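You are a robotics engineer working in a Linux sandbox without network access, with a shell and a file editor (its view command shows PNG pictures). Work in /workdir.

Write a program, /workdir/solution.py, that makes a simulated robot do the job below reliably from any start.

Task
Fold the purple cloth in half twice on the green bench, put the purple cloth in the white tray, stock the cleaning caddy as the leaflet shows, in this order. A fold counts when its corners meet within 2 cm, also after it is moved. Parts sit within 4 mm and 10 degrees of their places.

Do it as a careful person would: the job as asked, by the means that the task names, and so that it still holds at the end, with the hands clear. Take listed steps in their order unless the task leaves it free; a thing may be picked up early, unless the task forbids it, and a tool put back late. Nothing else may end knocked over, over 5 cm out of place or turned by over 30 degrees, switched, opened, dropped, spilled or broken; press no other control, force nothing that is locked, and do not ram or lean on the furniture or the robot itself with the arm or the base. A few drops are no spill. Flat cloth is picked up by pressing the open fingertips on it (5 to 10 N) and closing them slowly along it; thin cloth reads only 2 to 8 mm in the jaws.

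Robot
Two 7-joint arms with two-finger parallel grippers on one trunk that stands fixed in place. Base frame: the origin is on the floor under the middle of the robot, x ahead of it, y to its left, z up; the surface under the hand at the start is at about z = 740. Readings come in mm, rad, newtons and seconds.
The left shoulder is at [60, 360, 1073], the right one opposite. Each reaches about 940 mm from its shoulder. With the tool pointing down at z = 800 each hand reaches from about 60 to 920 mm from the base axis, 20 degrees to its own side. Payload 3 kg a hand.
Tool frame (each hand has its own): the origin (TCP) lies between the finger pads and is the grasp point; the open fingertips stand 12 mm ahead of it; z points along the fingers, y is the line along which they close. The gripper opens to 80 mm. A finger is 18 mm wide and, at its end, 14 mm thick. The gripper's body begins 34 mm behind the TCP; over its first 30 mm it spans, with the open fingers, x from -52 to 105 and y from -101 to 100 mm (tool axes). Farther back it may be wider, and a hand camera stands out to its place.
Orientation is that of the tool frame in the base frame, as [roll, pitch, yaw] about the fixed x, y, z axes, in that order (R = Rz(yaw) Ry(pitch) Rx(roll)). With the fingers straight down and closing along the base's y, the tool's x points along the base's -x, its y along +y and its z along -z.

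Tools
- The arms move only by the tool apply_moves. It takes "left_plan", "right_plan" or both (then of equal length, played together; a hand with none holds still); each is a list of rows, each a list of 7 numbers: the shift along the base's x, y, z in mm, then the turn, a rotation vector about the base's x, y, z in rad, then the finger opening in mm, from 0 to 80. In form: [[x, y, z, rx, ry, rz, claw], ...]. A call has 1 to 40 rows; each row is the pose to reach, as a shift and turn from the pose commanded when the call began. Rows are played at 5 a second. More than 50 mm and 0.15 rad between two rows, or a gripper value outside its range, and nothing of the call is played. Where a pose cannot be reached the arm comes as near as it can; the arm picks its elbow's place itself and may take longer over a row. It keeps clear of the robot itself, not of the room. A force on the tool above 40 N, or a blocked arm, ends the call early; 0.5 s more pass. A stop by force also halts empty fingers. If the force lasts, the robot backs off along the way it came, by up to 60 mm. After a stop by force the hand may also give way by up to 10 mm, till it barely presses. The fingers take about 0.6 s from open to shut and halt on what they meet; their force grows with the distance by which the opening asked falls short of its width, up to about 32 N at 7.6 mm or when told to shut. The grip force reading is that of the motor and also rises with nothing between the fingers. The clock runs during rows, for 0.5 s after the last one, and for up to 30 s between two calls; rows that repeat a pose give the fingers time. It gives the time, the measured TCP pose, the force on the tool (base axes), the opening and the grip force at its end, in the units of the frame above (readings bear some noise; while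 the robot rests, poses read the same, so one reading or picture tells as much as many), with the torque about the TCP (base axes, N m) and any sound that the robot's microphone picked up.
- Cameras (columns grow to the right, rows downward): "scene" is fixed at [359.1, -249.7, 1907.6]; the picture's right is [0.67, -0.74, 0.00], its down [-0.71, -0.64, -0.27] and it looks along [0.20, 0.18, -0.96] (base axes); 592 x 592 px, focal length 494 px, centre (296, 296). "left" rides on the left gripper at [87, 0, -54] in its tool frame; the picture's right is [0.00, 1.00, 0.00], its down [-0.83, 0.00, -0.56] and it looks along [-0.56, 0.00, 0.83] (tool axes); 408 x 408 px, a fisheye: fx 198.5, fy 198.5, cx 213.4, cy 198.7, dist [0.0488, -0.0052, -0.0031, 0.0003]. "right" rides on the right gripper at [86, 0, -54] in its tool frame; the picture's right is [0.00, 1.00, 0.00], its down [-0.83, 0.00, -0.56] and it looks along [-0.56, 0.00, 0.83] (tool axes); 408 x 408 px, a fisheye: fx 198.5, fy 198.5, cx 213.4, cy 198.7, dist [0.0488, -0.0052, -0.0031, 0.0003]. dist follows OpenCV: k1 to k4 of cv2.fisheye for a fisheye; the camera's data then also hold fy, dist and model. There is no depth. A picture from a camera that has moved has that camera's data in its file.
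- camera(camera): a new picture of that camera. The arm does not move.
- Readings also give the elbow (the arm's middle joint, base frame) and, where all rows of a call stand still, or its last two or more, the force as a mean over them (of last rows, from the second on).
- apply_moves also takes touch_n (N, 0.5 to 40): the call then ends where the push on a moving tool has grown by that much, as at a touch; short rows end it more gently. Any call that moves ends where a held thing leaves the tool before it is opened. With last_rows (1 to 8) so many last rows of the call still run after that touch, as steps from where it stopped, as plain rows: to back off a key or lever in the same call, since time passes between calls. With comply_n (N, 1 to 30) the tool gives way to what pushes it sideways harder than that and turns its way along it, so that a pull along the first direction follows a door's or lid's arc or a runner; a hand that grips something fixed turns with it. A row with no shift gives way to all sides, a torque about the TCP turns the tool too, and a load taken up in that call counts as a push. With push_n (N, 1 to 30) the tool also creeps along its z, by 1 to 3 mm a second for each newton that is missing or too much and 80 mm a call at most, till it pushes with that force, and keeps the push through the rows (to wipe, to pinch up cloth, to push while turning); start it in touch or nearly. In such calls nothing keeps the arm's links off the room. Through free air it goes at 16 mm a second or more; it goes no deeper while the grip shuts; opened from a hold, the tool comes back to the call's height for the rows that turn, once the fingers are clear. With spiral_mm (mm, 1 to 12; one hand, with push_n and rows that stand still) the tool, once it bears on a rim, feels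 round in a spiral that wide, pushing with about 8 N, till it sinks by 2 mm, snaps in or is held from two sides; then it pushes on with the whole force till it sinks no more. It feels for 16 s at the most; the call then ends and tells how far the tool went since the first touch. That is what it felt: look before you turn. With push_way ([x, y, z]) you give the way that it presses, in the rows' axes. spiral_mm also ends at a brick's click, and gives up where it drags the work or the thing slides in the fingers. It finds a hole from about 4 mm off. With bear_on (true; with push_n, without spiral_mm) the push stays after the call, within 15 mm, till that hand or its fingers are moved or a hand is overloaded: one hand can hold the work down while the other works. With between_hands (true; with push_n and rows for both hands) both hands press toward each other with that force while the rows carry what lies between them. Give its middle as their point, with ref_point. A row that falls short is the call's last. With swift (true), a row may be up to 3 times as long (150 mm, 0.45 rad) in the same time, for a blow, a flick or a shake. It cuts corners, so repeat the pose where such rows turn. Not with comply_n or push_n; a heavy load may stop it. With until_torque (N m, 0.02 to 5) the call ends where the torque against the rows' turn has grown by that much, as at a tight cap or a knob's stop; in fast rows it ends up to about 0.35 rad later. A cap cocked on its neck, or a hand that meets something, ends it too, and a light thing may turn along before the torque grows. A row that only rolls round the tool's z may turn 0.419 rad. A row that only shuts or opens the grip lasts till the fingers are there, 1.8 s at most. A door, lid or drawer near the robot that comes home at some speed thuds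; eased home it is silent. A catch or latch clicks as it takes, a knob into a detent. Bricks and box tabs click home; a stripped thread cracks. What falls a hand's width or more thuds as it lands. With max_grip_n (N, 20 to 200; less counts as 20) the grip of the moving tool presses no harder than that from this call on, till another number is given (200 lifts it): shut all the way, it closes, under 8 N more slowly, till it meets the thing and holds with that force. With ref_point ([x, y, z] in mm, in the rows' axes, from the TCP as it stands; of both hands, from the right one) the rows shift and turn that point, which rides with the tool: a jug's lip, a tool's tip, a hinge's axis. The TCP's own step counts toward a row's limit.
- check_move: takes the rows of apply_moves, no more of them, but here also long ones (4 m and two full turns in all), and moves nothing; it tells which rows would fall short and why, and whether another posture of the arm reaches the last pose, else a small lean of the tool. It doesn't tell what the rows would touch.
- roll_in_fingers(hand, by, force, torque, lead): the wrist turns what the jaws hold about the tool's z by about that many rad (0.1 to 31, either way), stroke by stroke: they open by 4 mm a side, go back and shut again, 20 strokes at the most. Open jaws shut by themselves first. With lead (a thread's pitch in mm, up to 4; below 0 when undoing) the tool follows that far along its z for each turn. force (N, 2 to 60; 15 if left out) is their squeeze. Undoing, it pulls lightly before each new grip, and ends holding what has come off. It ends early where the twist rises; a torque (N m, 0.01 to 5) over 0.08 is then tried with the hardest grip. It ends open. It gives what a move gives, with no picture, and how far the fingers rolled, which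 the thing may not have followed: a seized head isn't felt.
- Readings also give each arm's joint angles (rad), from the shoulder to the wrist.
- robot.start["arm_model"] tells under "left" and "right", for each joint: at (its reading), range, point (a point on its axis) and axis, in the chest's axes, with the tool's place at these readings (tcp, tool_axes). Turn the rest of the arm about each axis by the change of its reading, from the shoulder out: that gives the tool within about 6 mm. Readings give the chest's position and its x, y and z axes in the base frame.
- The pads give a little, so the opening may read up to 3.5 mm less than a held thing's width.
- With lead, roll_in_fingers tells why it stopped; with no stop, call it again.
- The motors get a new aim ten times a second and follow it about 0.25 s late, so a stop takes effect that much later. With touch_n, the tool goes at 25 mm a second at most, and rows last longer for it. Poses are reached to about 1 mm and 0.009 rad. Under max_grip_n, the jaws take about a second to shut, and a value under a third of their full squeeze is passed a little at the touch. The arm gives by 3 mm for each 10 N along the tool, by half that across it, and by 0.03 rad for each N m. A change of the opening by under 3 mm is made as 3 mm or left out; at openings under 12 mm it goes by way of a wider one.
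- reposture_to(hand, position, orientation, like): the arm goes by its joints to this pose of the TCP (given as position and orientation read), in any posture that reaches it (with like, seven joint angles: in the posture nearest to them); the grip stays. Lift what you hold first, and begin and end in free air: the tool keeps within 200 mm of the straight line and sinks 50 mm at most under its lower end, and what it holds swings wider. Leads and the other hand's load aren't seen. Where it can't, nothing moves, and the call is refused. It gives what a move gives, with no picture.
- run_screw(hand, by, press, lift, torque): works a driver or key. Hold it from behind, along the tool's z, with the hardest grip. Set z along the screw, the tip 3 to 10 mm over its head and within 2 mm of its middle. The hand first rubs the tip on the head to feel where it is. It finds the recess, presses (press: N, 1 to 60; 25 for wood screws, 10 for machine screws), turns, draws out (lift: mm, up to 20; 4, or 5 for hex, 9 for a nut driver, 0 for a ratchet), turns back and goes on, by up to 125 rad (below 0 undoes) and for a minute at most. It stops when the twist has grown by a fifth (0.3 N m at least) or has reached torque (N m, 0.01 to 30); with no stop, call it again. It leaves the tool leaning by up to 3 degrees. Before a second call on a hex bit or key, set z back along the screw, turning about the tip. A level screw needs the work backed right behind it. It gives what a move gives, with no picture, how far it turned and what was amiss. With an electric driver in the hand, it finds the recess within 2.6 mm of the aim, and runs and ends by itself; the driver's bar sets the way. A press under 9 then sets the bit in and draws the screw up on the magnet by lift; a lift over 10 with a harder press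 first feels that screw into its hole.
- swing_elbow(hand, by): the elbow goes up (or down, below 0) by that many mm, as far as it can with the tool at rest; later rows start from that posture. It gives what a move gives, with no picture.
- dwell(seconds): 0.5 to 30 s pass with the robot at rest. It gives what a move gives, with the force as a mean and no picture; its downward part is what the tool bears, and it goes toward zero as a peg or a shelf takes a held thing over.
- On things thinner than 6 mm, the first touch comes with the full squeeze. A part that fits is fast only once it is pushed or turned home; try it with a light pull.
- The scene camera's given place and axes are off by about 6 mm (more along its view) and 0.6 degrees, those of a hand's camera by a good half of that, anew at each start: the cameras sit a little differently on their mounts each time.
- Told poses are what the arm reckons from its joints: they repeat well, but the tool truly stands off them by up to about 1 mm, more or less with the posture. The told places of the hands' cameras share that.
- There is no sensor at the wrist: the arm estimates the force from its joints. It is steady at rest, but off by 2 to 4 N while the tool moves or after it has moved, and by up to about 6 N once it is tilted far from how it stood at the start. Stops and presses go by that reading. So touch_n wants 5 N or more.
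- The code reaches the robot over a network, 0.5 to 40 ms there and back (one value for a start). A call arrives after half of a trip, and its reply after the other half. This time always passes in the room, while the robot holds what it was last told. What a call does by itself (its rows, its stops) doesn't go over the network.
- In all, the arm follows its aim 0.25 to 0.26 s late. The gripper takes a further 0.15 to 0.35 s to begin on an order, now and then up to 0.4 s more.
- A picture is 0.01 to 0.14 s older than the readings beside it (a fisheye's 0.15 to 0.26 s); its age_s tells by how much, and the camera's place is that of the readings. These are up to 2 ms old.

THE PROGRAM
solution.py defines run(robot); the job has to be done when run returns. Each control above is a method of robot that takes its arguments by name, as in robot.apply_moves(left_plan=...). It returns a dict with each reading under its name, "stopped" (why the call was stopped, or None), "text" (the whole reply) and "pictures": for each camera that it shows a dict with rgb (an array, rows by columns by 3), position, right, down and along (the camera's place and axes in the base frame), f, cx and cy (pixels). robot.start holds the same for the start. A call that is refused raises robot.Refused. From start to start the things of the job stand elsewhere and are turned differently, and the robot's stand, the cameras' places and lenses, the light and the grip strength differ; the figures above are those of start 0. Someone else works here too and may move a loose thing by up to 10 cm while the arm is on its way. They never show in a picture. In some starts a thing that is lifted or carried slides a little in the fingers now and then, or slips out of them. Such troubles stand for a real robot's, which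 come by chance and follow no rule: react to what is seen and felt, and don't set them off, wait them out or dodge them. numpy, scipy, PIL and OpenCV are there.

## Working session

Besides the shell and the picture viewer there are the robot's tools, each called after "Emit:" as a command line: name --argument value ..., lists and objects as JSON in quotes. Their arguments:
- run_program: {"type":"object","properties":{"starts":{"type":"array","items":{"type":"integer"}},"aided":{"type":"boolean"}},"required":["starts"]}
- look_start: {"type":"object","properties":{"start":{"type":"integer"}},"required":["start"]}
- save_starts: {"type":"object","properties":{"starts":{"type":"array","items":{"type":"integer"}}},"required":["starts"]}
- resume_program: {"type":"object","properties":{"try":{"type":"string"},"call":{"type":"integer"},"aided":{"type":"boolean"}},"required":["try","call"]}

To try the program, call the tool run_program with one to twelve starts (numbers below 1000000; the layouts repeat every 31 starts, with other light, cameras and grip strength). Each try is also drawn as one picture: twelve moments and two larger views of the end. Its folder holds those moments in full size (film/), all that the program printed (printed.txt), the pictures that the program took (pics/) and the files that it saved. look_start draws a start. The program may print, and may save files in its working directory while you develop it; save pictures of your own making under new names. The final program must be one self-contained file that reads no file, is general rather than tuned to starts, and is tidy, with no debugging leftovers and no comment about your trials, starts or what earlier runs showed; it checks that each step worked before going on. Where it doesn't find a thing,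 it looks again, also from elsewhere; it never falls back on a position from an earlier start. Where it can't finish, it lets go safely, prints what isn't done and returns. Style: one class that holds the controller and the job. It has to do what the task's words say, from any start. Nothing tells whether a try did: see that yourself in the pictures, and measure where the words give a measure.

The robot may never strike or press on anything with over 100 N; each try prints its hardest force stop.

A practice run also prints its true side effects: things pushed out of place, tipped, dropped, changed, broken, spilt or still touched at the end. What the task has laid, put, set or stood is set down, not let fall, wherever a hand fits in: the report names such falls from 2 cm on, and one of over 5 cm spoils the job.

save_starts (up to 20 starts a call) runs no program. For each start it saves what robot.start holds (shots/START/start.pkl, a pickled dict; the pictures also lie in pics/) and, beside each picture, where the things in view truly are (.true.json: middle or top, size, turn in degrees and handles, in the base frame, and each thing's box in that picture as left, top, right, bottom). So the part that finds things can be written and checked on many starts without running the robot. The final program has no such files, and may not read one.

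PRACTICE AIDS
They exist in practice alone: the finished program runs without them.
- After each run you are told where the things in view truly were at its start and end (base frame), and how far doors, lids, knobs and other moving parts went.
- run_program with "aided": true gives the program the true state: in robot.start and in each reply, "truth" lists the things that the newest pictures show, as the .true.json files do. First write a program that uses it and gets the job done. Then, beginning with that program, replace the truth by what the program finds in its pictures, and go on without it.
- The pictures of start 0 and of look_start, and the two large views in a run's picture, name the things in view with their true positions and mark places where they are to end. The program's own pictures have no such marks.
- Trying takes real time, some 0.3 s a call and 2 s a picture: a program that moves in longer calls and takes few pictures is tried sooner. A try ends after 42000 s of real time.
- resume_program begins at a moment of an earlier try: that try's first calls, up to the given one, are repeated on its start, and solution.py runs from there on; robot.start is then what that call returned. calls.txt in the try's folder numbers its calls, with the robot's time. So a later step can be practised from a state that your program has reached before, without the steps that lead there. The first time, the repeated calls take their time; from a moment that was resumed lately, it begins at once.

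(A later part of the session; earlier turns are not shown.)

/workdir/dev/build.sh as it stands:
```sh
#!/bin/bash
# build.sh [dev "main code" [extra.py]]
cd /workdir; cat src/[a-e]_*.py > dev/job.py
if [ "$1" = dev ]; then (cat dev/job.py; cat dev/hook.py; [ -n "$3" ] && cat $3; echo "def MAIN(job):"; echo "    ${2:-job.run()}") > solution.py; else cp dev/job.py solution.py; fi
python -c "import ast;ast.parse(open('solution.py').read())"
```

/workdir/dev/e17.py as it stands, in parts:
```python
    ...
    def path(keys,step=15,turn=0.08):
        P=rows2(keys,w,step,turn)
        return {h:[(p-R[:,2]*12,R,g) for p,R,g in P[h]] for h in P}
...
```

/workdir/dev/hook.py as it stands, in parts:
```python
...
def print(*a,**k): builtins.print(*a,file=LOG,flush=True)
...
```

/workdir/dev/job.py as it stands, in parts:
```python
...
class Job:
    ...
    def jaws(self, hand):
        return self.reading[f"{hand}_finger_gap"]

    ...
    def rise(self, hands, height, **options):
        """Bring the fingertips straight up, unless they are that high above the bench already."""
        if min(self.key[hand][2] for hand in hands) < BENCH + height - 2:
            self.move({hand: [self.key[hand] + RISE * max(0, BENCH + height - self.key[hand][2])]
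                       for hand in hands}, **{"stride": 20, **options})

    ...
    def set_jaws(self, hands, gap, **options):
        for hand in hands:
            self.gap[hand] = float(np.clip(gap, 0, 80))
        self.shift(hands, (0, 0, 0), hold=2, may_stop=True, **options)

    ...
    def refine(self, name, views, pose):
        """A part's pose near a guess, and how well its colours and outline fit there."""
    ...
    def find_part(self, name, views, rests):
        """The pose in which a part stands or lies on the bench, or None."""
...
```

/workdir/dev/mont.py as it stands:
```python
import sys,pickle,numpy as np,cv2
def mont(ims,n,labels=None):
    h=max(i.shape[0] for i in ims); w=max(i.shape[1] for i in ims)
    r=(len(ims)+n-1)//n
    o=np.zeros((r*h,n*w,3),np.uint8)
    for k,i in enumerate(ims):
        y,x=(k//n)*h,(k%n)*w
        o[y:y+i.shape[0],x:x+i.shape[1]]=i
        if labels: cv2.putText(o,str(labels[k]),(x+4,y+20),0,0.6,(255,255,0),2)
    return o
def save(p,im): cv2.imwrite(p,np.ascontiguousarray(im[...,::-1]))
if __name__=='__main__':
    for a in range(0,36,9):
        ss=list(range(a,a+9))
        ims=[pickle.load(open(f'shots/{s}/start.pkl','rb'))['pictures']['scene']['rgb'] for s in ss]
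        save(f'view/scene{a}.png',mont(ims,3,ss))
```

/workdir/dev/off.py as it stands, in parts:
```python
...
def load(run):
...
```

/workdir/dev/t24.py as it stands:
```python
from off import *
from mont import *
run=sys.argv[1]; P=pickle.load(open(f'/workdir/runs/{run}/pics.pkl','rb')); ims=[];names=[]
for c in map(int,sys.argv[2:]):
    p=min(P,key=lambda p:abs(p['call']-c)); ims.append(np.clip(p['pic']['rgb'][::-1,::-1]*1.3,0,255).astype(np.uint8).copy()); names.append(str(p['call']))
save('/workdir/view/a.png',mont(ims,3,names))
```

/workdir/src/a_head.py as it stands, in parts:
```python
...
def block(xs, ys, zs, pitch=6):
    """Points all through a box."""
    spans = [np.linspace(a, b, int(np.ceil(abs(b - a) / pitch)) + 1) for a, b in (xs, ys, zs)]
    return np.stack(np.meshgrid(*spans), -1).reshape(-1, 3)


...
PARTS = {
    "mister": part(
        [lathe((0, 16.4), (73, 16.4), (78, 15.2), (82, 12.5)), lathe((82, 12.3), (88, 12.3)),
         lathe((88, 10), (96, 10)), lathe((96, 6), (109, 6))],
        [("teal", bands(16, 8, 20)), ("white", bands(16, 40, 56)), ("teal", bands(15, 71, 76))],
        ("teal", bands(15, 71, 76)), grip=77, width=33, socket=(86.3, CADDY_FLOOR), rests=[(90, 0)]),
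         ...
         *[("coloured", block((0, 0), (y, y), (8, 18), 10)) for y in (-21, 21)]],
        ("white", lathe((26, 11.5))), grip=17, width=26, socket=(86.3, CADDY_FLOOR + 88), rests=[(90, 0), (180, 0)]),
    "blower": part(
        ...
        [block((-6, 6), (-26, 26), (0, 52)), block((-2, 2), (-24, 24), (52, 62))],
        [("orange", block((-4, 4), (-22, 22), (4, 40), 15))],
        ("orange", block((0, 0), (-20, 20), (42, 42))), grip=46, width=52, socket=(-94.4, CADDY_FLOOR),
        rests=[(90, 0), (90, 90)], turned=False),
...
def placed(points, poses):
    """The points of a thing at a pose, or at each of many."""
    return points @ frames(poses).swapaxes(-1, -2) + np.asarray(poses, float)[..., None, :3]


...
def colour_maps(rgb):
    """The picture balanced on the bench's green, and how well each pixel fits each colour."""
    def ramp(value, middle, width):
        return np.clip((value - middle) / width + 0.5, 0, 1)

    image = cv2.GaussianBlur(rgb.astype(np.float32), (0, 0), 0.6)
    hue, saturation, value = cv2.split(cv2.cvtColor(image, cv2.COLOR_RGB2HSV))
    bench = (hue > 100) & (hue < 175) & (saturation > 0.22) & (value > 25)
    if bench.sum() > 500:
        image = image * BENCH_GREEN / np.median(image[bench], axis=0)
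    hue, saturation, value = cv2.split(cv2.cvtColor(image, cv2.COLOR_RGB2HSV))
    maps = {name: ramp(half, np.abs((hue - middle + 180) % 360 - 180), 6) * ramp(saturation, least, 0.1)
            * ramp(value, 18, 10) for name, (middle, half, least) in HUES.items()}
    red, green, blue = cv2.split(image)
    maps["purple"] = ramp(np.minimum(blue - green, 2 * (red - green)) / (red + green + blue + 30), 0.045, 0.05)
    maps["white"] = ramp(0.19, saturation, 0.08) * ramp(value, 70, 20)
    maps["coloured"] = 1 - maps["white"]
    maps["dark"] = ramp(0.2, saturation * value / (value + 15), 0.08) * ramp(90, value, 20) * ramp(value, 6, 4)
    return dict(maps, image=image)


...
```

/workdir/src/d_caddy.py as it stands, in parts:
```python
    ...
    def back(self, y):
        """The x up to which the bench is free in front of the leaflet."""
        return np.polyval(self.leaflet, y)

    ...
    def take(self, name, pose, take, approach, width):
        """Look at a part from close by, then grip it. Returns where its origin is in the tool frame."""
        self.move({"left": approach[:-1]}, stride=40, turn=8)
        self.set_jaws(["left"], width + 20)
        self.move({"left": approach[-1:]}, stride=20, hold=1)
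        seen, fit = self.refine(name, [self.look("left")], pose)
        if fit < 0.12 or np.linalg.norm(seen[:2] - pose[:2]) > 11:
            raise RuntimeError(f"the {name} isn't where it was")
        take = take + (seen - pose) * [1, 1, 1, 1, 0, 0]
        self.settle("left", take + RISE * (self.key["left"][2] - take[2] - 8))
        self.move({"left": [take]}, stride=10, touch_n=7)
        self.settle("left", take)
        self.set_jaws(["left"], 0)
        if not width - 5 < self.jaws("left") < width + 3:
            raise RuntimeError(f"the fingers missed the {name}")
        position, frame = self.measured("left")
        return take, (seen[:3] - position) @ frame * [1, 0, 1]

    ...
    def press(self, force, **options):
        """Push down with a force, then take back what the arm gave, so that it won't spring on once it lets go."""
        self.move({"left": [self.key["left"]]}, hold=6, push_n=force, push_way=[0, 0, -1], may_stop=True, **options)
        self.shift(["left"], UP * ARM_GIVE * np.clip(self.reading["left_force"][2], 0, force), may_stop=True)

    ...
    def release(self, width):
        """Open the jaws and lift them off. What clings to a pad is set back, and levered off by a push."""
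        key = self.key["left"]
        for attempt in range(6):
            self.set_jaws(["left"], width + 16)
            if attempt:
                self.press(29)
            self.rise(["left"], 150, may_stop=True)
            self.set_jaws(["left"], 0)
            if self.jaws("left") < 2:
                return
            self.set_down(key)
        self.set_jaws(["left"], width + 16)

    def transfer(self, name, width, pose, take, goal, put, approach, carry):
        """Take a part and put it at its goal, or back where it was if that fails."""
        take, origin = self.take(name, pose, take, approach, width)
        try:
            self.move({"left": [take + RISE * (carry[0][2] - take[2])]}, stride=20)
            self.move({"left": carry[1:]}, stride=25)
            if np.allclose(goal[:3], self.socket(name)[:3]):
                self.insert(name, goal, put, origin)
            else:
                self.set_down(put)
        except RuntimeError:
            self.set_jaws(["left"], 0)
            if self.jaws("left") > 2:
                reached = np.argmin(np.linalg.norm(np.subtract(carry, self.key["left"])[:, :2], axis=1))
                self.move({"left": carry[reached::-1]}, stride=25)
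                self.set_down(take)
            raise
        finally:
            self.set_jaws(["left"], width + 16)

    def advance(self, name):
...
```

```bash
cd /workdir && grep -vE "^\s*$" runs/056_start5/log.txt | grep -nE "squeegee|Looking|survey" | cut -c1-260 | head -60
```

```text
44:#121 t227 survey  caddy err [ 0.4 -0.9 -0.3] back 926/921.0 clutter 2193 stocked 0
50:#153 t275 survey  caddy err [ 0.5 -0.6 -0.2] back 926/921.0 clutter 2205 stocked 1
53:Looking again, as the cap isn't where it was.
54:#176 t307 survey  caddy err [ 0.2 -0.5 -0.3] back 926/921.0 clutter 2202 stocked 1
63:#216 t363 survey  caddy err [ 0.3 -1.  -0.2] back 926/921.0 clutter 2211 stocked 2
70:#249 t410 survey  caddy err [ 0.4 -0.7 -0.2] back 926/921.0 clutter 2217 stocked 3
77:#283 t457 survey  caddy err [ 0.4 -0.8 -0.4] back 926/921.0 clutter 2214 stocked 4
84:#315 t503 survey  caddy err [ 0.7 -0.5 -0.1] back 926/921.0 clutter 2190 stocked 5
85:#315 t503 plan_transfer squeegee None | true ([626, 262, 771], -59.0, 0)
86:#315 t503 plan_transfer squeegee None | true ([626, 262, 771], -59.0, 0)
87:#316 t503 plan_transfer squeegee take [623.9 260.9 774.3 -59.3   0.  -12. ] put [586.7 104.7 774.3 -45.    0.  -12. ] carry z [820, 820, 820, 820, 820] | true ([626, 262, 771], -59.0, 0)
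88:#326 t519 take squeegee [-0.5  0.  -0.1] | true ([626, 263, 771], -60.0, 1) jaws 12.0 80.0
90:#331 t528 transfer squeegee None | true ([588, 107, 771], -45.0, 0)
91:#343 t544 survey  caddy err [ 0.5  0.1 -0.2] back 926/921.0 clutter 2208 stocked 5
92:#344 t544 plan_transfer squeegee take [587.2 106.4 774.   44.9   0.    0. ] put [547.1 242.7 782.  179.8   0.    0. ] carry z [799, 799, 810, 822, 822] | true ([588, 107, 771], -45.0, 0)
93:#353 t556 take squeegee [ 0.3  0.  -0.8] | true ([588, 107, 771], -45.0, 0) jaws 52.0 80.0
95:Looking again, as a move ended early: stopped in row 8 (left hand): the held thing left the tool; the commanded pose is now the measured one.
96:#369 t573 survey  caddy err [ 0.3  0.4 -0.1] back 926/921.0 clutter 2211 stocked 5 | squeegee [51.4 90.   0. ] err [ 7.  -0.2  0. ] true ([551, 141, 746], 142.0, 90)
97:#375 t580 inspect squeegee None | true ([551, 141, 746], 142.0, 90)
98:#375 t580 plan_transfer squeegee None | true ([551, 141, 746], 142.0, 90)
99:#376 t580 plan_transfer squeegee take [568.4 152.9 742.  -39.2   0.    0. ] put [618.5 107.4 742.   90.    0.    0. ] carry z [767, 767, 774, 782, 782] | true ([551, 141, 746], 142.0, 90)
100:Looking again, as the fingers missed the squeegee.
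101:   MOVED #387  orange squeegee [554. 137. 746.] -> [553. 137. 894.] 90
103:   MOVED #388 survey orange squeegee [553. 137. 894.] -> [558. 138. 746.] 90
104:#398 t609 survey  caddy err [ 0.8 -0.5 -0.2] back 926/921.0 clutter 2199 stocked 5 | squeegee [52.5 90.   0. ] err [ 5.4 -0.4  0. ] true ([558, 138, 746], 137.0, 90)
105:#404 t616 inspect squeegee None | true ([558, 138, 746], 137.0, 90)
106:#404 t616 plan_transfer squeegee None | true ([558, 138, 746], 137.0, 90)
107:#405 t616 plan_transfer squeegee take [574.6 150.  742.  -39.1   0.    0. ] put [618.5 106.5 742.   90.    0.    0. ] carry z [767, 767, 774, 782, 782] | true ([558, 138, 746], 137.0, 90)
108:Looking again, as the fingers missed the squeegee.
109:   MOVED #415  orange squeegee [561. 134. 746.] -> [560. 135. 894.] 90
111:   MOVED #416 survey orange squeegee [560. 135. 894.] -> [561. 132. 747.] 90
112:#426 t645 survey  caddy err [ 0.6 -0.3 -0.3] back 926/921.0 clutter 2220 stocked 5 | squeegee [50.7 90.   0. ] err [ 5.5 -1.3  0. ] true ([561, 132, 746], 139.0, 90)
113:#432 t651 inspect squeegee None | true ([561, 132, 746], 139.0, 90)
114:#432 t651 plan_transfer squeegee None | true ([561, 132, 746], 139.0, 90)
115:#433 t651 plan_transfer squeegee take [578.7 142.8 742.  -42.1   0.    0. ] put [618.5 106.7 742.   90.    0.    0. ] carry z [767, 767, 774, 782, 782] | true ([561, 132, 746], 139.0, 90)
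116:Looking again, as the fingers missed the squeegee.
117:   MOVED #442  orange squeegee [563. 128. 746.] -> [563. 128. 894.] 90
119:   MOVED #443 survey orange squeegee [563. 128. 894.] -> [562. 124. 746.] 90
120:#453 t678 survey  caddy err [ 0.4  0.2 -0.2] back 926/921.0 clutter 2217 stocked 5 | squeegee [43.4 90.   0. ] err [ 6.1 -1.9  0. ] true ([562, 124, 746], 129.0, 90)
121:#459 t685 inspect squeegee None | true ([562, 124, 746], 129.0, 90)
122:#459 t685 plan_transfer squeegee None | true ([562, 124, 746], 129.0, 90)
123:#460 t685 plan_transfer squeegee take [580.5 132.8 742.  -47.    0.    0. ] put [618.5 107.2 742.   90.    0.    0. ] carry z [767, 767, 774, 782, 782] | true ([562, 124, 746], 129.0, 90)
124:Looking again, as the fingers missed the squeegee.
125:   MOVED #470  orange squeegee [564. 120. 746.] -> [564. 120. 894.] 90
127:   MOVED #471 survey orange squeegee [564. 120. 894.] -> [567. 121. 746.] 90
128:#481 t713 survey  caddy err [ 0.5 -0.  -0.2] back 926/921.0 clutter 2214 stocked 5 | squeegee [43.4 90.   0. ] err [ 6.2 -1.2  0. ] true ([567, 121, 746], 133.0, 90)
129:#487 t720 inspect squeegee None | true ([567, 121, 746], 133.0, 90)
130:#487 t720 plan_transfer squeegee None | true ([567, 121, 746], 133.0, 90)
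131:#488 t720 plan_transfer squeegee take [586.3 129.8 742.  -47.3   0.    0. ] put [618.5 107.  742.   90.    0.    0. ] carry z [767, 767, 774, 782, 782] | true ([567, 121, 746], 133.0, 90)
132:Looking again, as the fingers missed the squeegee.
133:   MOVED #496  orange squeegee [569. 117. 746.] -> [569. 117. 894.] 90
135:   MOVED #497 survey orange squeegee [569. 117. 894.] -> [569. 118. 746.] 90
136:#507 t747 survey  caddy err [ 0.6 -0.3 -0.2] back 926/921.0 clutter 2184 stocked 5 | squeegee [41.3 90.   0. ] err [ 6.2 -2.1  0. ] true ([569, 118, 746], 127.0, 90)
137:#513 t754 inspect squeegee None | true ([569, 118, 746], 127.0, 90)
138:#513 t754 plan_transfer squeegee None | true ([569, 118, 746], 127.0, 90)
139:#514 t754 plan_transfer squeegee take [588.  126.5 742.  -48.6   0.    0. ] put [618.5 106.7 742.   90.    0.    0. ] carry z [767, 767, 774, 782, 782] | true ([569, 118, 746], 127.0, 90)
140:Looking again, as the fingers missed the squeegee.
142:#536 t783 survey  caddy err [ 0.5 -0.3 -0.2] back 926/921.0 clutter 2211 stocked 5 | squeegee [36.7 90.   0. ] err [ 6.3 -1.9  0. ] true ([576, 115, 746], 124.0, 90)
143:#542 t790 inspect squeegee None | true ([576, 115, 746], 124.0, 90)
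144:#542 t790 plan_transfer squeegee None | true ([576, 115, 746], 124.0, 90)
```

```bash
cd /workdir/dev && cat off.py | head -40; python t24.py 056_start5 371 373 375 385
```

```text
import sys,pickle,time; sys.path.insert(0,'/workdir/dev')
from job import *; import job as J; from truth import *
np.set_printoptions(precision=1,suppress=True,linewidth=190)
class R:
    Refused=KeyError
    def __init__(s,st): s.start=st
    def camera(s,camera): return {'pictures':{camera:s.pic}}
    def check_move(s,**k): return {'text':'every row is in reach'}
def load(run):
    P=pickle.load(open(f'/workdir/runs/{run}/pics.pkl','rb')); r=R(start(0)); j=Job(r); j.edge=452.
    def view(i):
        p=P[i]; r.pic=p['pic']; j.reading=p['read']; v=j.look(p['cam']); v['rgb']=p['pic']['rgb']; return v
    for h in HANDS:
        for i,p in enumerate(P):
            if p['cam']==h: view(i); break
    return j,P,view
```

View /workdir/view/a.png

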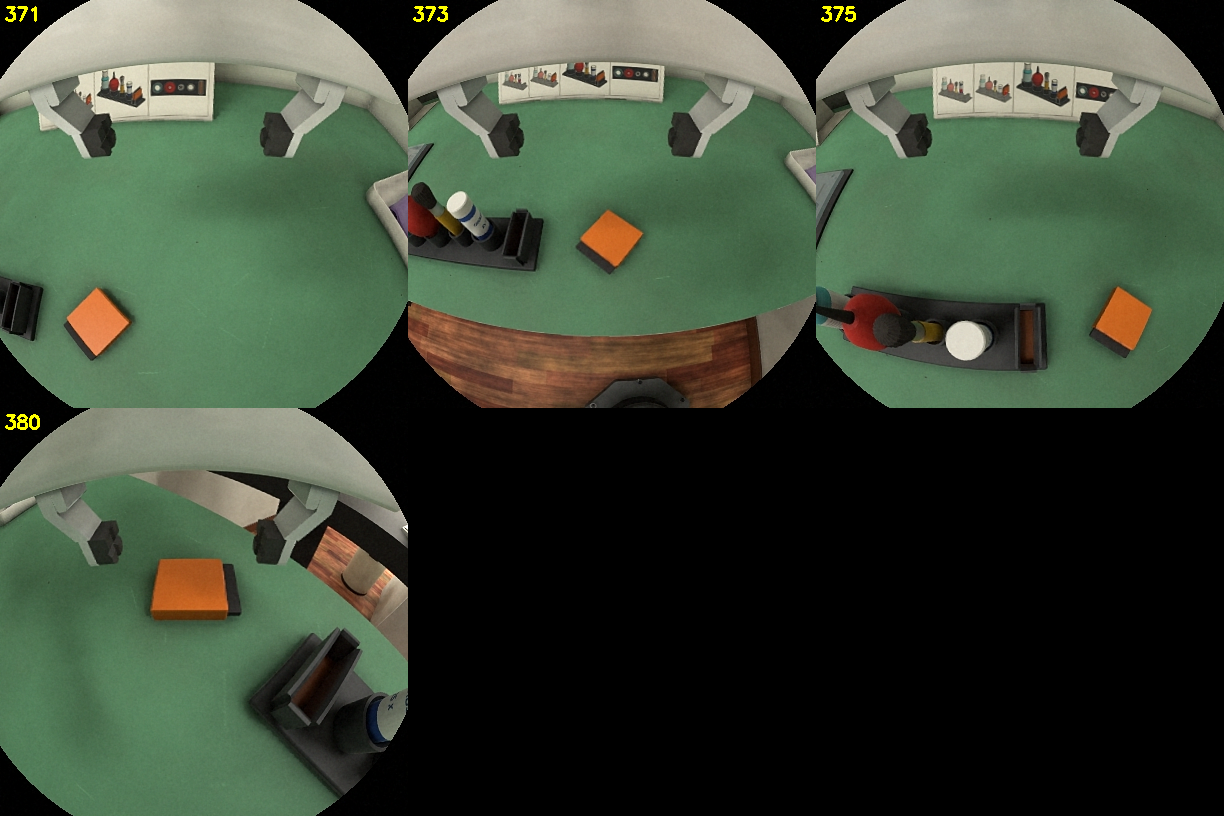

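```bash
cd /workdir && python - <<'E'
import re
p='src/a_head.py'; s=open(p).read()
s=s.replace('''        [("orange", block((-4, 4), (-22, 22), (4, 40), 15))],
''','''        [("orange", block((-4, 4), (-22, 22), (4, 40), 15)), ("dark", block((0, 0), (-18, 18), (58, 58)))],
''')
open(p,'w').write(s)
E
bash dev/build.sh; cat > dev/t25.py <<'E'
from off import *
from multiprocessing import Pool
import glob,os
def groups(P):
    out=[];cur=[]
    for i,p in enumerate(P):
        if p['where']=='survey' and (not cur or p['call']-P[cur[-1]]['call']<=3): cur.append(i)
        else:
            if cur: out.append(cur)
            cur=[i] if p['where']=='survey' else []
    if cur: out.append(cur)
    return out
def one(run):
    j,P,view=load(run); res=[]
    G=groups(P); last=None
    for g in G:
        T=P[g[-1]]['truth']; t=T['orange squeegee']; c=T['cleaning caddy']
        key=(tuple(np.round(t['centre'])),t['tilt'])
        if key==last or np.hypot(*(np.array(t['centre'][:2])-c['centre'][:2]))<105 and t['tilt']<5: continue
        last=key
        views=[view(i) for i in g]; j.caddy=np.array([*c['centre'][:2],740,c['yaw']+90,0,0]); j.leaflet=(0,T['leaflet']['centre'][0]-96)
        pose=j.find_part('squeegee',views,PARTS['squeegee']['rests'])
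        if pose is None: res.append((run,P[g[0]]['call'],None)); continue
        z=PARTS['squeegee']['points'][:,2]; m=placed(np.array([[0,0,(z.min()+z.max())/2]]),pose)[0]
        res.append((run,P[g[0]]['call'],pose[3:],m-t['centre'],t['yaw'],t['tilt'],round(j.refine('squeegee',views,pose)[1],2)))
    return res
if __name__=='__main__':
    runs=[os.path.basename(d) for a in sys.argv[1:] for d in glob.glob(f'/workdir/runs/{a}*')]
    for r in Pool(8).map(one,runs):
        for x in r[:4]: print(*x)
E
cd dev; nproc; time python t25.py 055 056
```

```text
2
055_start12 113 [87.3  0.   0. ] [-1.3 -0.5  0. ] -92.0 0 0.4
055_start8 113 [97.4  0.   0. ] [-1.6 -1.   0. ] -83.0 0 0.41
055_start1 113 [76.3  0.   0. ] [-0.6 -0.6  0. ] -104.0 0 0.31
055_start6 113 [117.   0.   0.] [-0.2 -2.4  0. ] -64.0 0 0.44
055_start0 109 [127.1   0.    0. ] [-0.3 -0.3  0. ] -53.0 0 0.36
055_start0 292 [155.5   0.    0. ] [-1.3 -0.7  0. ] -24.0 0 0.44
055_start9 113 [117.7   0.    0. ] [-1.2  1.9  0. ] -63.0 0 0.37
055_start10 113 [77.1  0.   0. ] [-1.1  0.2  0. ] -103.0 0 0.34
055_start4 109 [130.9   0.    0. ] [-1.9  0.3  0. ] -49.0 0 0.38
055_start3 113 [97.8  0.   0. ] [ 0.9 -0.5  0. ] -82.0 0 0.4
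055_start2 109 [122.8   0.    0. ] [-0.5 -0.8  0. ] -56.0 0 0.34
056_start5 113 [120.8   0.    0. ] [0.1 0.1 0. ] -59.0 0 0.42
056_start5 335 [134.8   0.    0. ] [-0.7 -0.3  0. ] -45.0 0 0.33
056_start5 361 [139.6  90.    0. ] [0.1 0.1 0. ] 142.0 90 0.41
056_start5 390 [141.1  90.    0. ] [-1.3 -0.8  0. ] 137.0 90 0.43
056_start16 113 [118.7   0.    0. ] [-1.   0.1  0. ] -62.0 0 0.39
056_start16 337 [135.4   0.    0. ] [-0.8  1.6  0. ] -44.0 0 0.34
056_start18 109 [77.6  0.   0. ] [ 1.  -0.9  0. ] -102.0 0 0.4
056_start19 113 [89.1  0.   0. ] [-1.   1.6  0. ] -90.0 0 0.32
056_start20 113 [148.4   0.    0. ] [-1.6 -2.2  0. ] -31.0 0 0.39
056_start17 307 [135.8   0.    0. ] [-2.8  1.6  0. ] -45.0 0 0.29
056_start15 311 [134.4   0.    0. ] [-0.4 -1.1  0. ] -45.0 0 0.33
056_start21 109 [102.   0.   0.] [-1.7 -0.8  0. ] -77.0 0 0.33
056_start23 113 [85.5  0.   0. ] [-0.6 -2.3  0. ] -95.0 0 0.32
056_start23 312 [89.1  0.   0. ] [-0.1 -2.8  0. ] -91.0 0 0.33
056_start22 113 [120.4   0.    0. ] [-0.9 -2.4  0. ] -59.0 0 0.4
056_start14 129 [147.7   0.    0. ] [-1.6  1.   0. ] -33.0 0 0.39
056_start14 202 [131.1  90.    0. ] [-2.1 -0.2  0. ] 131.0 90 0.23
056_start13 113 [74.7  0.   0. ] [-0.7 -0.2  0. ] -104.0 0 0.33
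056_start13 313 [262.4  90.    0. ] [-1.5  0.2  0. ] 83.0 90 0.26
056_start13 336 [264.5  90.    0. ] [-1.9 -0.8  0. ] 85.0 90 0.13
056_start13 368 [267.8  90.    0. ] [-2.  -1.1  0. ] 88.0 90 0.13
real	0m56.770s
user	1m43.996s
sys	0m2.457s
```

```bash
cd /workdir && grep -vE "^\s*$" runs/056_start13/log.txt | awk '/#29[0-9] /{f=1} f' | cut -c1-230 | head -50; cd dev; python t24.py 056_start13 313 315 336 338 340 342
```

```text
#297 t469 plan_transfer squeegee take [642.8 161.8 774.3  75.2   0.   12. ] put [586.5   8.3 774.3  90.    0.   12. ] carry z [799, 799, 806, 814, 814] | true ([645, 161, 771], -104.0, 0)
#305 t480 take squeegee [-0.  -0.   0.4] | true ([645, 162, 771], -105.0, 0) jaws 11.9 79.9
   #307 t482 ['stopped in row 6 (left hand): the held thing left the tool'] ('l', [614.8, 78.0, 820.4], [-0.4, -0.7, 0.2], 0.0)
Looking again, as a move ended early: stopped in row 6 (left hand): the held thing left the tool; the commanded pose is now the measured one.
#321 t497 survey  caddy err [-0.7 -0.1 -0.5] back 910/909.0 clutter 2208 stocked 5 | WRONG squeegee [83. 90.  0.] err [ 0.8 10.5  0. ] true ([645, 90, 746], 83.0, 90)
#327 t503 inspect squeegee None | true ([645, 90, 746], 83.0, 90)
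#327 t503 plan_transfer squeegee None | true ([645, 90, 746], 83.0, 90)
#328 t503 plan_transfer squeegee take [647.9 116.2 742.   -6.6   0.    0. ] put [619.    7.9 742.   90.    0.    0. ] carry z [767, 767, 774, 782, 782] | true ([645, 90, 746], 83.0, 90)
Looking again, as the squeegee isn't where it was.
#344 t522 survey  caddy err [-0.6 -0.2 -0.5] back 910/909.0 clutter 2199 stocked 5 | WRONG squeegee [85.5 90.   0. ] err [-0.1  9.3  0. ] true ([728, 42, 746], 85.0, 90)
#350 t528 inspect squeegee None | true ([728, 42, 746], 85.0, 90)
#351 t528 plan_transfer squeegee take [729.6  59.2 748.6 174.6   0.   47. ] put [527.2   7.8 777.2  90.    0.  -43. ] carry z [773, 773, 795, 817, 817] | true ([728, 42, 746], 85.0, 90)
#361 t542 take squeegee [-8.4 -0.   8. ] | true ([728, 42, 746], 122.0, 90) jaws 51.2 79.9
   #362 t543 ['stopped in row 2 (left hand): the held thing left the tool'] ('l', [730.1, 66.7, 781.7], [-1.2, -0.1, 0.9], 40.9)
   SLID #362 squeegee [ 8.6 -0.3 26.1] [-11.7   1.   39.7] 90
Looking again, as a move ended early: stopped in row 2 (left hand): the held thing left the tool; the commanded pose is now the measured one.
#376 t560 survey  caddy err [-1.2 -0.8 -0.4] back 910/909.0 clutter 2205 stocked 5 | squeegee [-3.9 90.   0. ] err [-1.1  3.5  0. ] true ([727, 46, 746], 88.0, 90)
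#382 t565 inspect squeegee None | true ([727, 46, 746], 88.0, 90)
#382 t565 plan_transfer squeegee None | true ([727, 46, 746], 88.0, 90)
#383 t565 plan_transfer squeegee take [747.3  50.6 742.   88.    0.    0. ] put [619.    7.2 742.  -30.    0.    0. ] carry z [767, 767, 774, 782, 782] | true ([727, 46, 746], 88.0, 90)
Looking again, as the fingers missed the squeegee.
   MOVED #391  orange squeegee [726.  51. 746.] -> [726.  51. 893.] 90
   #392 t577 ['heard: thud'] ('l', [748.2, 50.1, 901.2], [0.8, -1.9, 0.4], 79.9)
   MOVED #392 survey orange squeegee [726.  51. 893.] -> [726.  53. 746.] 90
#402 t586 survey  caddy err [-0.9  0.  -0.4] back 910/909.0 clutter 2196 stocked 5 | squeegee [-1.9 90.   0. ] err [-1.4  4.8  0. ] true ([726, 53, 746], 89.0, 90)
#408 t592 inspect squeegee None | true ([726, 53, 746], 89.0, 90)
#408 t592 plan_transfer squeegee None | true ([726, 53, 746], 89.0, 90)
#409 t592 plan_transfer squeegee take [746.5  58.3 742.   89.7   0.    0. ] put [619.   8. 742. -30.   0.   0.] carry z [767, 767, 774, 782, 782] | true ([726, 53, 746], 89.0, 90)
Looking again, as the fingers missed the squeegee.
   MOVED #418  orange squeegee [726.  57. 746.] -> [726.  57. 895.] 90
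   #419 t605 ['heard: thud'] ('l', [746.8, 56.9, 902.5], [-0.8, -0.4, 0.7], 79.9)
   MOVED #419 survey orange squeegee [726.  57. 895.] -> [727.  60. 746.] 90
#429 t614 survey  caddy err [-1.1 -0.4 -0.6] back 910/909.0 clutter 2193 stocked 5 | squeegee [-5.9 90.   0. ] err [-1.2  3.8  0. ] true ([727, 60, 746], 80.0, 90)
#435 t620 inspect squeegee None | true ([727, 60, 746], 80.0, 90)
#435 t620 plan_transfer squeegee None | true ([727, 60, 746], 80.0, 90)
#436 t620 plan_transfer squeegee take [739.7  64.6 742.   86.4   0.    0. ] put [619.    7.6 742.  -30.    0.    0. ] carry z [767, 767, 774, 782, 782] | true ([727, 60, 746], 80.0, 90)
Looking again, as the fingers missed the squeegee.
   MOVED #446  orange squeegee [726.  65. 746.] -> [726.  66. 894.] 90
   #447 t634 ['heard: thud'] ('l', [747.3, 64.2, 902.0], [-1.3, -0.1, 1.5], 79.9)
   MOVED #447 survey orange squeegee [726.  66. 894.] -> [725.  67. 746.] 90
#457 t643 survey  caddy err [-1.2 -0.1 -0.5] back 910/909.0 clutter 2205 stocked 5 | WRONG squeegee [88.1 90.   0. ] err [-0.8  8.1  0. ] true ([725, 67, 746], 86.0, 90)
#463 t648 inspect squeegee None | true ([725, 67, 746], 86.0, 90)
#464 t648 plan_transfer squeegee take [726.1  84.7 748.6 177.1   0.   47. ] put [527.2   7.9 777.2  90.    0.  -43. ] carry z [773, 773, 795, 817, 817] | true ([725, 67, 746], 86.0, 90)
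#471 t660 take squeegee [-7.7 -0.   7.7] | true ([725, 67, 746], 95.0, 90) jaws 51.2 79.9
   SLID #473 squeegee [ 8.8 -0.4 24.9] [12.9 -0.2 30.1] 179
   #474 t670 ['stopped in row 3 (left hand): TOUCH'] ('l', [519.3, 8.8, 801.4], [0.7, -1.7, -1.6], 50.8)
   #475 t671 ['stopped in row 3 (left hand): TOUCH'] ('l', [519.3, 7.7, 801.4], [-0.1, 0.2, -2.7], 50.8)
#476 t673 transfer squeegee None | true ([572, 8, 746], 0.0, 90)
#488 t685 survey  caddy err [-0.   0.5 -0.3] back 910/909.0 clutter 2178 stocked 5 | WRONG squeegee [ 0.3 90.   0. ] err [9.7 1.4 0. ] true ([572, 8, 746], 0.0, 90)
#494 t691 inspect squeegee None | true ([572, 8, 746], 0.0, 90)
```

View /workdir/view/a.png

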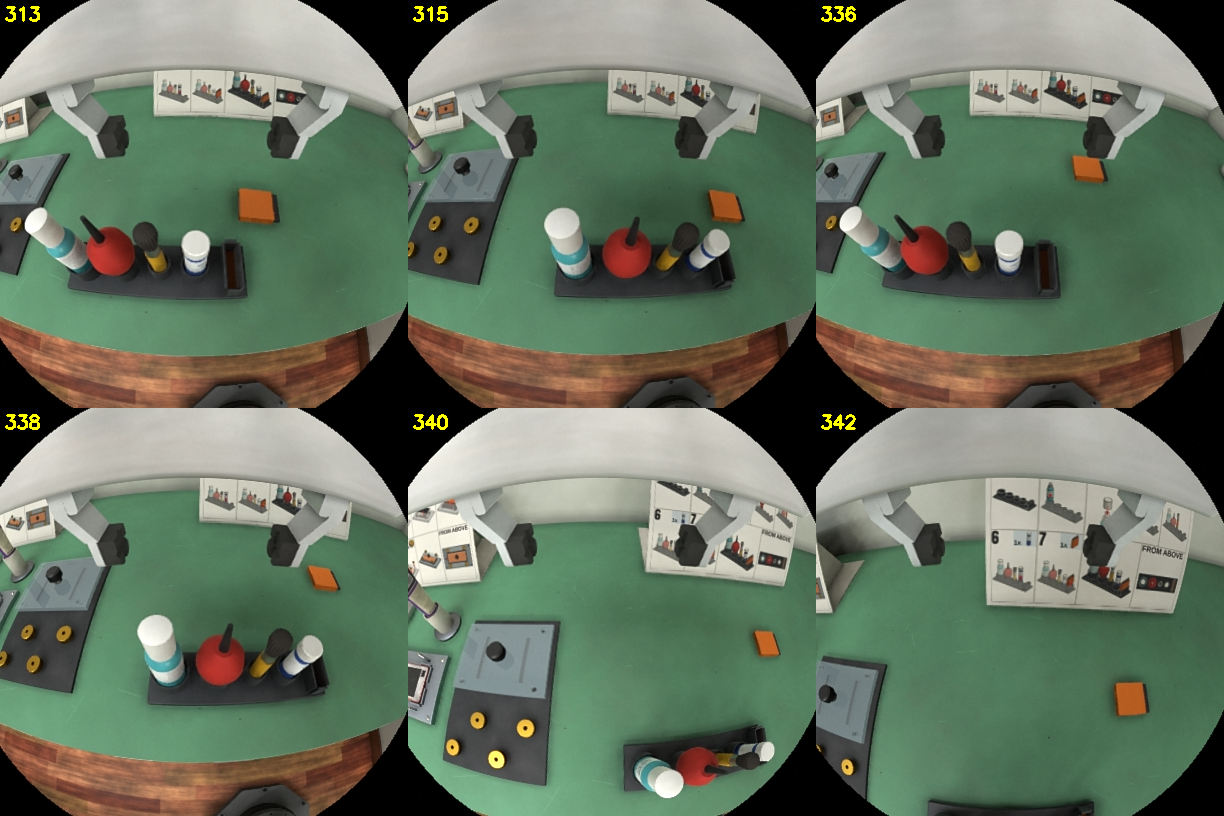

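```bash
cd /workdir && python - <<'E'
p='src/a_head.py'; s=open(p).read()
s=s.replace('''("dark", block((0, 0), (-18, 18), (58, 58)))],''','''("rather dark", block((0, 0), (-18, 18), (59, 59)))],''')
s=s.replace('''    return dict(maps, image=image)''','''    maps["rather dark"] = 0.4 + 0.6 * maps["dark"]
    return dict(maps, image=image)''')
open(p,'w').write(s)
E
bash dev/build.sh; cd dev; sed -i 's/r\[:4\]/r/' t25.py; python t25.py 056_start5 056_start13 056_start14 056_start23 055_start1
```

```text
056_start5 113 [120.8   0.    0. ] [0.1 0.1 0. ] -59.0 0 0.44
056_start5 335 [134.8   0.    0. ] [-0.7 -0.3  0. ] -45.0 0 0.35
056_start5 361 [139.6  90.    0. ] [0.1 0.1 0. ] 142.0 90 0.41
056_start5 390 [140.3  90.    0. ] [-1.2 -0.6  0. ] 137.0 90 0.43
056_start5 418 [137.5  90.    0. ] [-1.2 -0.7  0. ] 139.0 90 0.45
056_start5 445 [132.4  90.    0. ] [-0.9 -0.7  0. ] 129.0 90 0.45
056_start5 473 [132.  90.   0.] [-0.4 -0.2  0. ] 133.0 90 0.48
056_start5 499 [131.  90.   0.] [-0.6 -0.8  0. ] 127.0 90 0.49
056_start5 528 [125.8  90.    0. ] [-0.8 -0.1  0. ] 124.0 90 0.5
056_start5 558 [122.  90.   0.] [-0.9 -0.6  0. ] 122.0 90 0.55
056_start5 586 [70.9 90.   0. ] [-0.   0.8  0. ] 72.0 90 0.56
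056_start5 617 [0.8 0.  0. ] [ 0.2 -0.4  0. ] -179.0 0 0.17
056_start13 113 [74.7  0.   0. ] [-0.7 -0.2  0. ] -104.0 0 0.4
056_start13 313 [262.4  90.    0. ] [-1.5  0.2  0. ] 83.0 90 0.46
056_start13 336 [264.5  90.    0. ] [-1.9 -0.8  0. ] 85.0 90 0.35
056_start13 368 [267.8  90.    0. ] [-2.  -1.1  0. ] 88.0 90 0.35
056_start13 394 [268.8  90.    0. ] [-1.9 -0.3  0. ] 89.0 90 0.38
056_start13 421 [265.5  90.    0. ] [-2.3 -0.8  0. ] 80.0 90 0.38
056_start13 449 [266.3  90.    0. ] [-2.4 -1.   0. ] 86.0 90 0.37
056_start13 480 [179.  90.   0.] [-1.5  0.8  0. ] 0.0 90 0.47
056_start13 514 None
056_start13 547 [ 2. 90. 90.] [-1.2  1.2  0. ] -88.0 90 0.22
056_start13 581 [90.6  0.   0. ] [-0.9  0.6  0. ] -90.0 0 0.21
056_start14 129 [147.7   0.    0. ] [-1.6  1.   0. ] -33.0 0 0.43
056_start14 202 [131.1  90.    0. ] [-2.1 -0.2  0. ] 131.0 90 0.29
056_start23 113 [85.4  0.   0. ] [-0.6 -2.3  0. ] -95.0 0 0.39
056_start23 312 [89.  0.  0.] [-0.1 -2.8  0. ] -91.0 0 0.37
055_start12 113 [87.3  0.   0. ] [-1.3 -0.5  0. ] -92.0 0 0.46
055_start1 113 [76.3  0.   0. ] [-0.6 -0.6  0. ] -104.0 0 0.37
055_start10 113 [77.1  0.   0. ] [-1.1  0.2  0. ] -103.0 0 0.38
```

```bash
cd /workdir && grep -vE "^\s*$" runs/056_start13/log.txt | awk '/#488 /{f=1} f' | cut -c1-230 | head -40; echo; grep -vE "^\s*$" runs/056_start23/log.txt | grep -A30 "take squeegee" | cut -c1-230 | head -24
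```

```text
#488 t685 survey  caddy err [-0.   0.5 -0.3] back 910/909.0 clutter 2178 stocked 5 | WRONG squeegee [ 0.3 90.   0. ] err [9.7 1.4 0. ] true ([572, 8, 746], 0.0, 90)
#494 t691 inspect squeegee None | true ([572, 8, 746], 0.0, 90)
#495 t691 plan_transfer squeegee take [589.4   8.4 748.6  90.    0.   47. ] put [527.2   8.5 777.2  90.    0.  -43. ] carry z [773, 773, 795, 817, 817] | true ([572, 8, 746], 0.0, 90)
#505 t703 take squeegee [-7.7 -0.   7. ] | true ([572, 8, 746], 179.0, 90) jaws 51.2 79.9
   #509 t710 ['stopped in row 5 (left hand): TOUCH'] ('l', [519.0, 7.9, 795.6], [-0.4, -0.2, 0.3], 51.2)
#510 t711 transfer squeegee None | true ([530, 8, 771], 0.0, 179)
#522 t724 survey  caddy err [-0.  -0.1 -0.3] back 910/909.0 clutter 2208 stocked 5 | WRONG squeegee [88.4 90.  90. ] err [ 0.7  1.7 -5. ] true ([529, 8, 771], 0.0, 180)
#528 t730 inspect squeegee None | true ([529, 8, 771], 0.0, 180)
#529 t730 plan_transfer squeegee take [530.2  18.4 757.8 179.2   0.   47. ] put [527.2   7.9 777.2  90.    0.  -43. ] carry z [782, 782, 800, 817, 817] | true ([529, 8, 771], 0.0, 180)
#538 t742 take squeegee [-0.1 -0.  -0.3] | true ([528, 8, 771], 4.0, 180) jaws 11.9 79.9
#543 t755 transfer squeegee None | true ([512, 8, 766], -88.0, 90)
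#555 t768 survey  caddy err [-0.  -0.1 -0.3] back 910/909.0 clutter 2199 stocked 5 | squeegee [ 0.9 90.  90. ] err [-0.5  2.3  0. ] true ([512, 8, 766], -88.0, 90)
#561 t774 inspect squeegee None | true ([512, 8, 766], -88.0, 90)
#562 t774 plan_transfer squeegee take [518.8   9.2 757.8  92.3   0.   47. ] put [527.2   7.9 777.2  90.    0.  -43. ] carry z [782, 782, 800, 817, 817] | true ([512, 8, 766], -88.0, 90)
#572 t786 take squeegee [-0.2  0.  -0.2] | true ([512, 8, 766], -88.0, 90) jaws 11.9 79.9
   #576 t795 ['stopped in row 10 (left hand): TOUCH'] ('l', [519.4, 8.3, 784.7], [0.4, 0.2, -0.8], 11.9)
#577 t796 transfer squeegee None | true ([519, 8, 771], -90.0, 0)
#589 t809 survey  caddy err [-0.3  0.1 -0.4] back 910/909.0 clutter 2193 stocked 5
#590 t809 plan_transfer squeegee take [518.9   9.3 774.  180.6   0.    0. ] put [547.  143.7 782.  179.6   0.    0. ] carry z [799, 799, 810, 822, 822] | true ([519, 8, 771], -90.0, 0)
#600 t823 take squeegee [ 0.6 -0.  -0.2] | true ([519, 8, 771], -90.0, 0) jaws 51.2 79.9
#603 t826 held_foot squeegee [ 0.1  0.7 40.5] | true ([547, 144, 819], -90.0, 0)
   #606 t832 ['stopped in row 17 (left hand): TOUCH'] ('l', [546.6, 142.9, 793.9], [-0.1, -1.5, -1.2], 51.2)
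#608 t834 insert squeegee None | true ([547, 144, 779], -90.0, 0)
#609 t836 transfer squeegee None | true ([547, 143, 779], -90.0, 0)
#621 t850 survey  caddy err [-0.7 -1.2 -0.3] back 910/909.0 clutter 2214 stocked 6
The folded cloth lies in the tray and the caddy is stocked.
END t850 real 1326 {'mister': ([548, 324, 802], 143.0, 0), 'cap': ([548, 324, 849], -52.0, 0), 'blower': ([548, 271, 807], 110.0, 0), 'brush': ([547, 225, 800], -97.0, 0), 'swab tube': ([547, 185, 789], -28.0, 0), 'squeegee': ([54

#305 t488 take squeegee [ 0.2 -0.  -0.2] | true ([713, 207, 771], -95.0, 0) jaws 51.5 79.5
   #306 t489 ['stopped in row 3 (left hand): the held thing left the tool'] ('l', [713.1, 205.0, 831.9], [-1.7, -0.2, 0.2], 41.4)
   SLID #306 squeegee [-1.6 -0.4 14.8] [-5.5 12.4 61. ] 5
Looking again, as a move ended early: stopped in row 3 (left hand): the held thing left the tool; the commanded pose is now the measured one.
#320 t504 survey  caddy err [-0.7 -0.4  0. ] back 922/919.0 clutter 2166 stocked 5
#321 t504 plan_transfer squeegee take [701.5 209.  774.  178.7   0.    0. ] put [546.4 143.2 782.  180.    0.    0. ] carry z [820, 820, 820, 822, 822] | true ([701, 210, 771], -91.0, 0)
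#329 t516 take squeegee [-0.2 -0.  -0.2] | true ([701, 209, 771], -91.0, 0) jaws 51.5 79.5
#332 t520 held_foot squeegee [ 0.3  0.7 40.2] | true ([547, 144, 819], -90.0, 0)
   #335 t526 ['stopped in row 17 (left hand): TOUCH'] ('l', [546.7, 142.7, 794.1], [-1.4, 1.6, 2.3], 51.5)
#337 t528 insert squeegee None | true ([546, 144, 779], -90.0, 0)
#338 t530 transfer squeegee None | true ([546, 144, 779], -90.0, 0)
#350 t543 survey  caddy err [-0.4 -0.5 -0. ] back 922/919.0 clutter 2163 stocked 6
The folded cloth lies in the tray and the caddy is stocked.
END t543 real 1043 {'mister': ([546, 324, 802], -105.0, 0), 'cap': ([546, 324, 849], -36.0, 0), 'blower': ([547, 271, 807], 35.0, 0), 'brush': ([547, 226, 800], -129.0, 0), 'swab tube': ([547, 185, 789], 140.0, 0), 'squeegee': ([5
```

```bash
cd /workdir && python - <<'E'
p='src/a_head.py'; s=open(p).read()
s=s.replace("grip=17, width=26","grip=27, width=26")
open(p,'w').write(s)
p='src/d_caddy.py'; s=open(p).read()
s=s.replace('''        if not width - 5 < self.jaws("left") < width + 3:
            raise''','''        if not width - 5 < self.jaws("left") < width + 3:
            self.set_jaws(["left"], width + 20)
            raise''')
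s=s.replace('''        """Open the jaws and lift them off. What clings to a pad is set back, and levered off by a push."""
        key = self.key["left"]
        for attempt in range(6):
            self.set_jaws(["left"], width + 16)
            if attempt:
                self.press(29)
            self.rise(["left"], 150, may_stop=True)
''','''        """Open the jaws and lift them off, then shut them to feel that they are empty; else set the part back."""
        key = self.key["left"]
        for _ in range(6):
            self.set_jaws(["left"], width + 16)
            self.rise(["left"], 160, may_stop=True)
''')
s=s.replace('''        finally:
            self.set_jaws(["left"], width + 16)
''','''        finally:
            self.release(width)
''')
open(p,'w').write(s)
E
cat dev/x6.py | head -30; grep -l "def only\|stock_caddy" dev/*.py
```

```text
def X5(job):
    job.edge=448.; job.set_jaws(['left'],80); job.aim['left']=Rotation.from_rotvec([0,-0.0125,0]).as_matrix(); job.survey()
    cap=PARTS['cap']
    def go(goals):
        plan=job.plan_transfer('cap',job.parts['cap'],goals); job.transfer(*plan); job.rise(['left'],150); job.set_jaws(['left'],80); job.parts['cap']=plan[4]; print('goal',plan[4])
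    def pics():
        job.robot.where='pics'; x,y=job.parts['cap'][:2]
        for h in (90,0,-90,180):
            job.move({'left':[(x,y,BENCH+60,h,0,0)]},turn=8,hold=1); job.look('left')
        job.move({'left':[(x,y,BENCH+150,90,0,0)]},turn=8); job.robot.where=''
    def true(tilt):
        job.look('left'); c=job.robot.T['white mister cap']['centre']; h=job.parts['cap'][3]
        p=resting(cap,c[0],c[1],h,tilt); p[:2]+=np.array(c[:2])-middle('cap',p)[:2]; job.parts['cap']=p; print('true',job.robot.tr('cap'),p)
    job.parts['cap']=np.array([0,0,0,180.,90,0]); true(90)
    go([resting(cap,x,job.caddy[1]-280,h,157,0) for x in (540,600) for h in range(0,360,30)]); true(180); job.inspect('cap'); pics(); job.survey()
dev/job.py
```

```bash
cd /workdir && bash dev/build.sh dev
```

```text
(no output)
```

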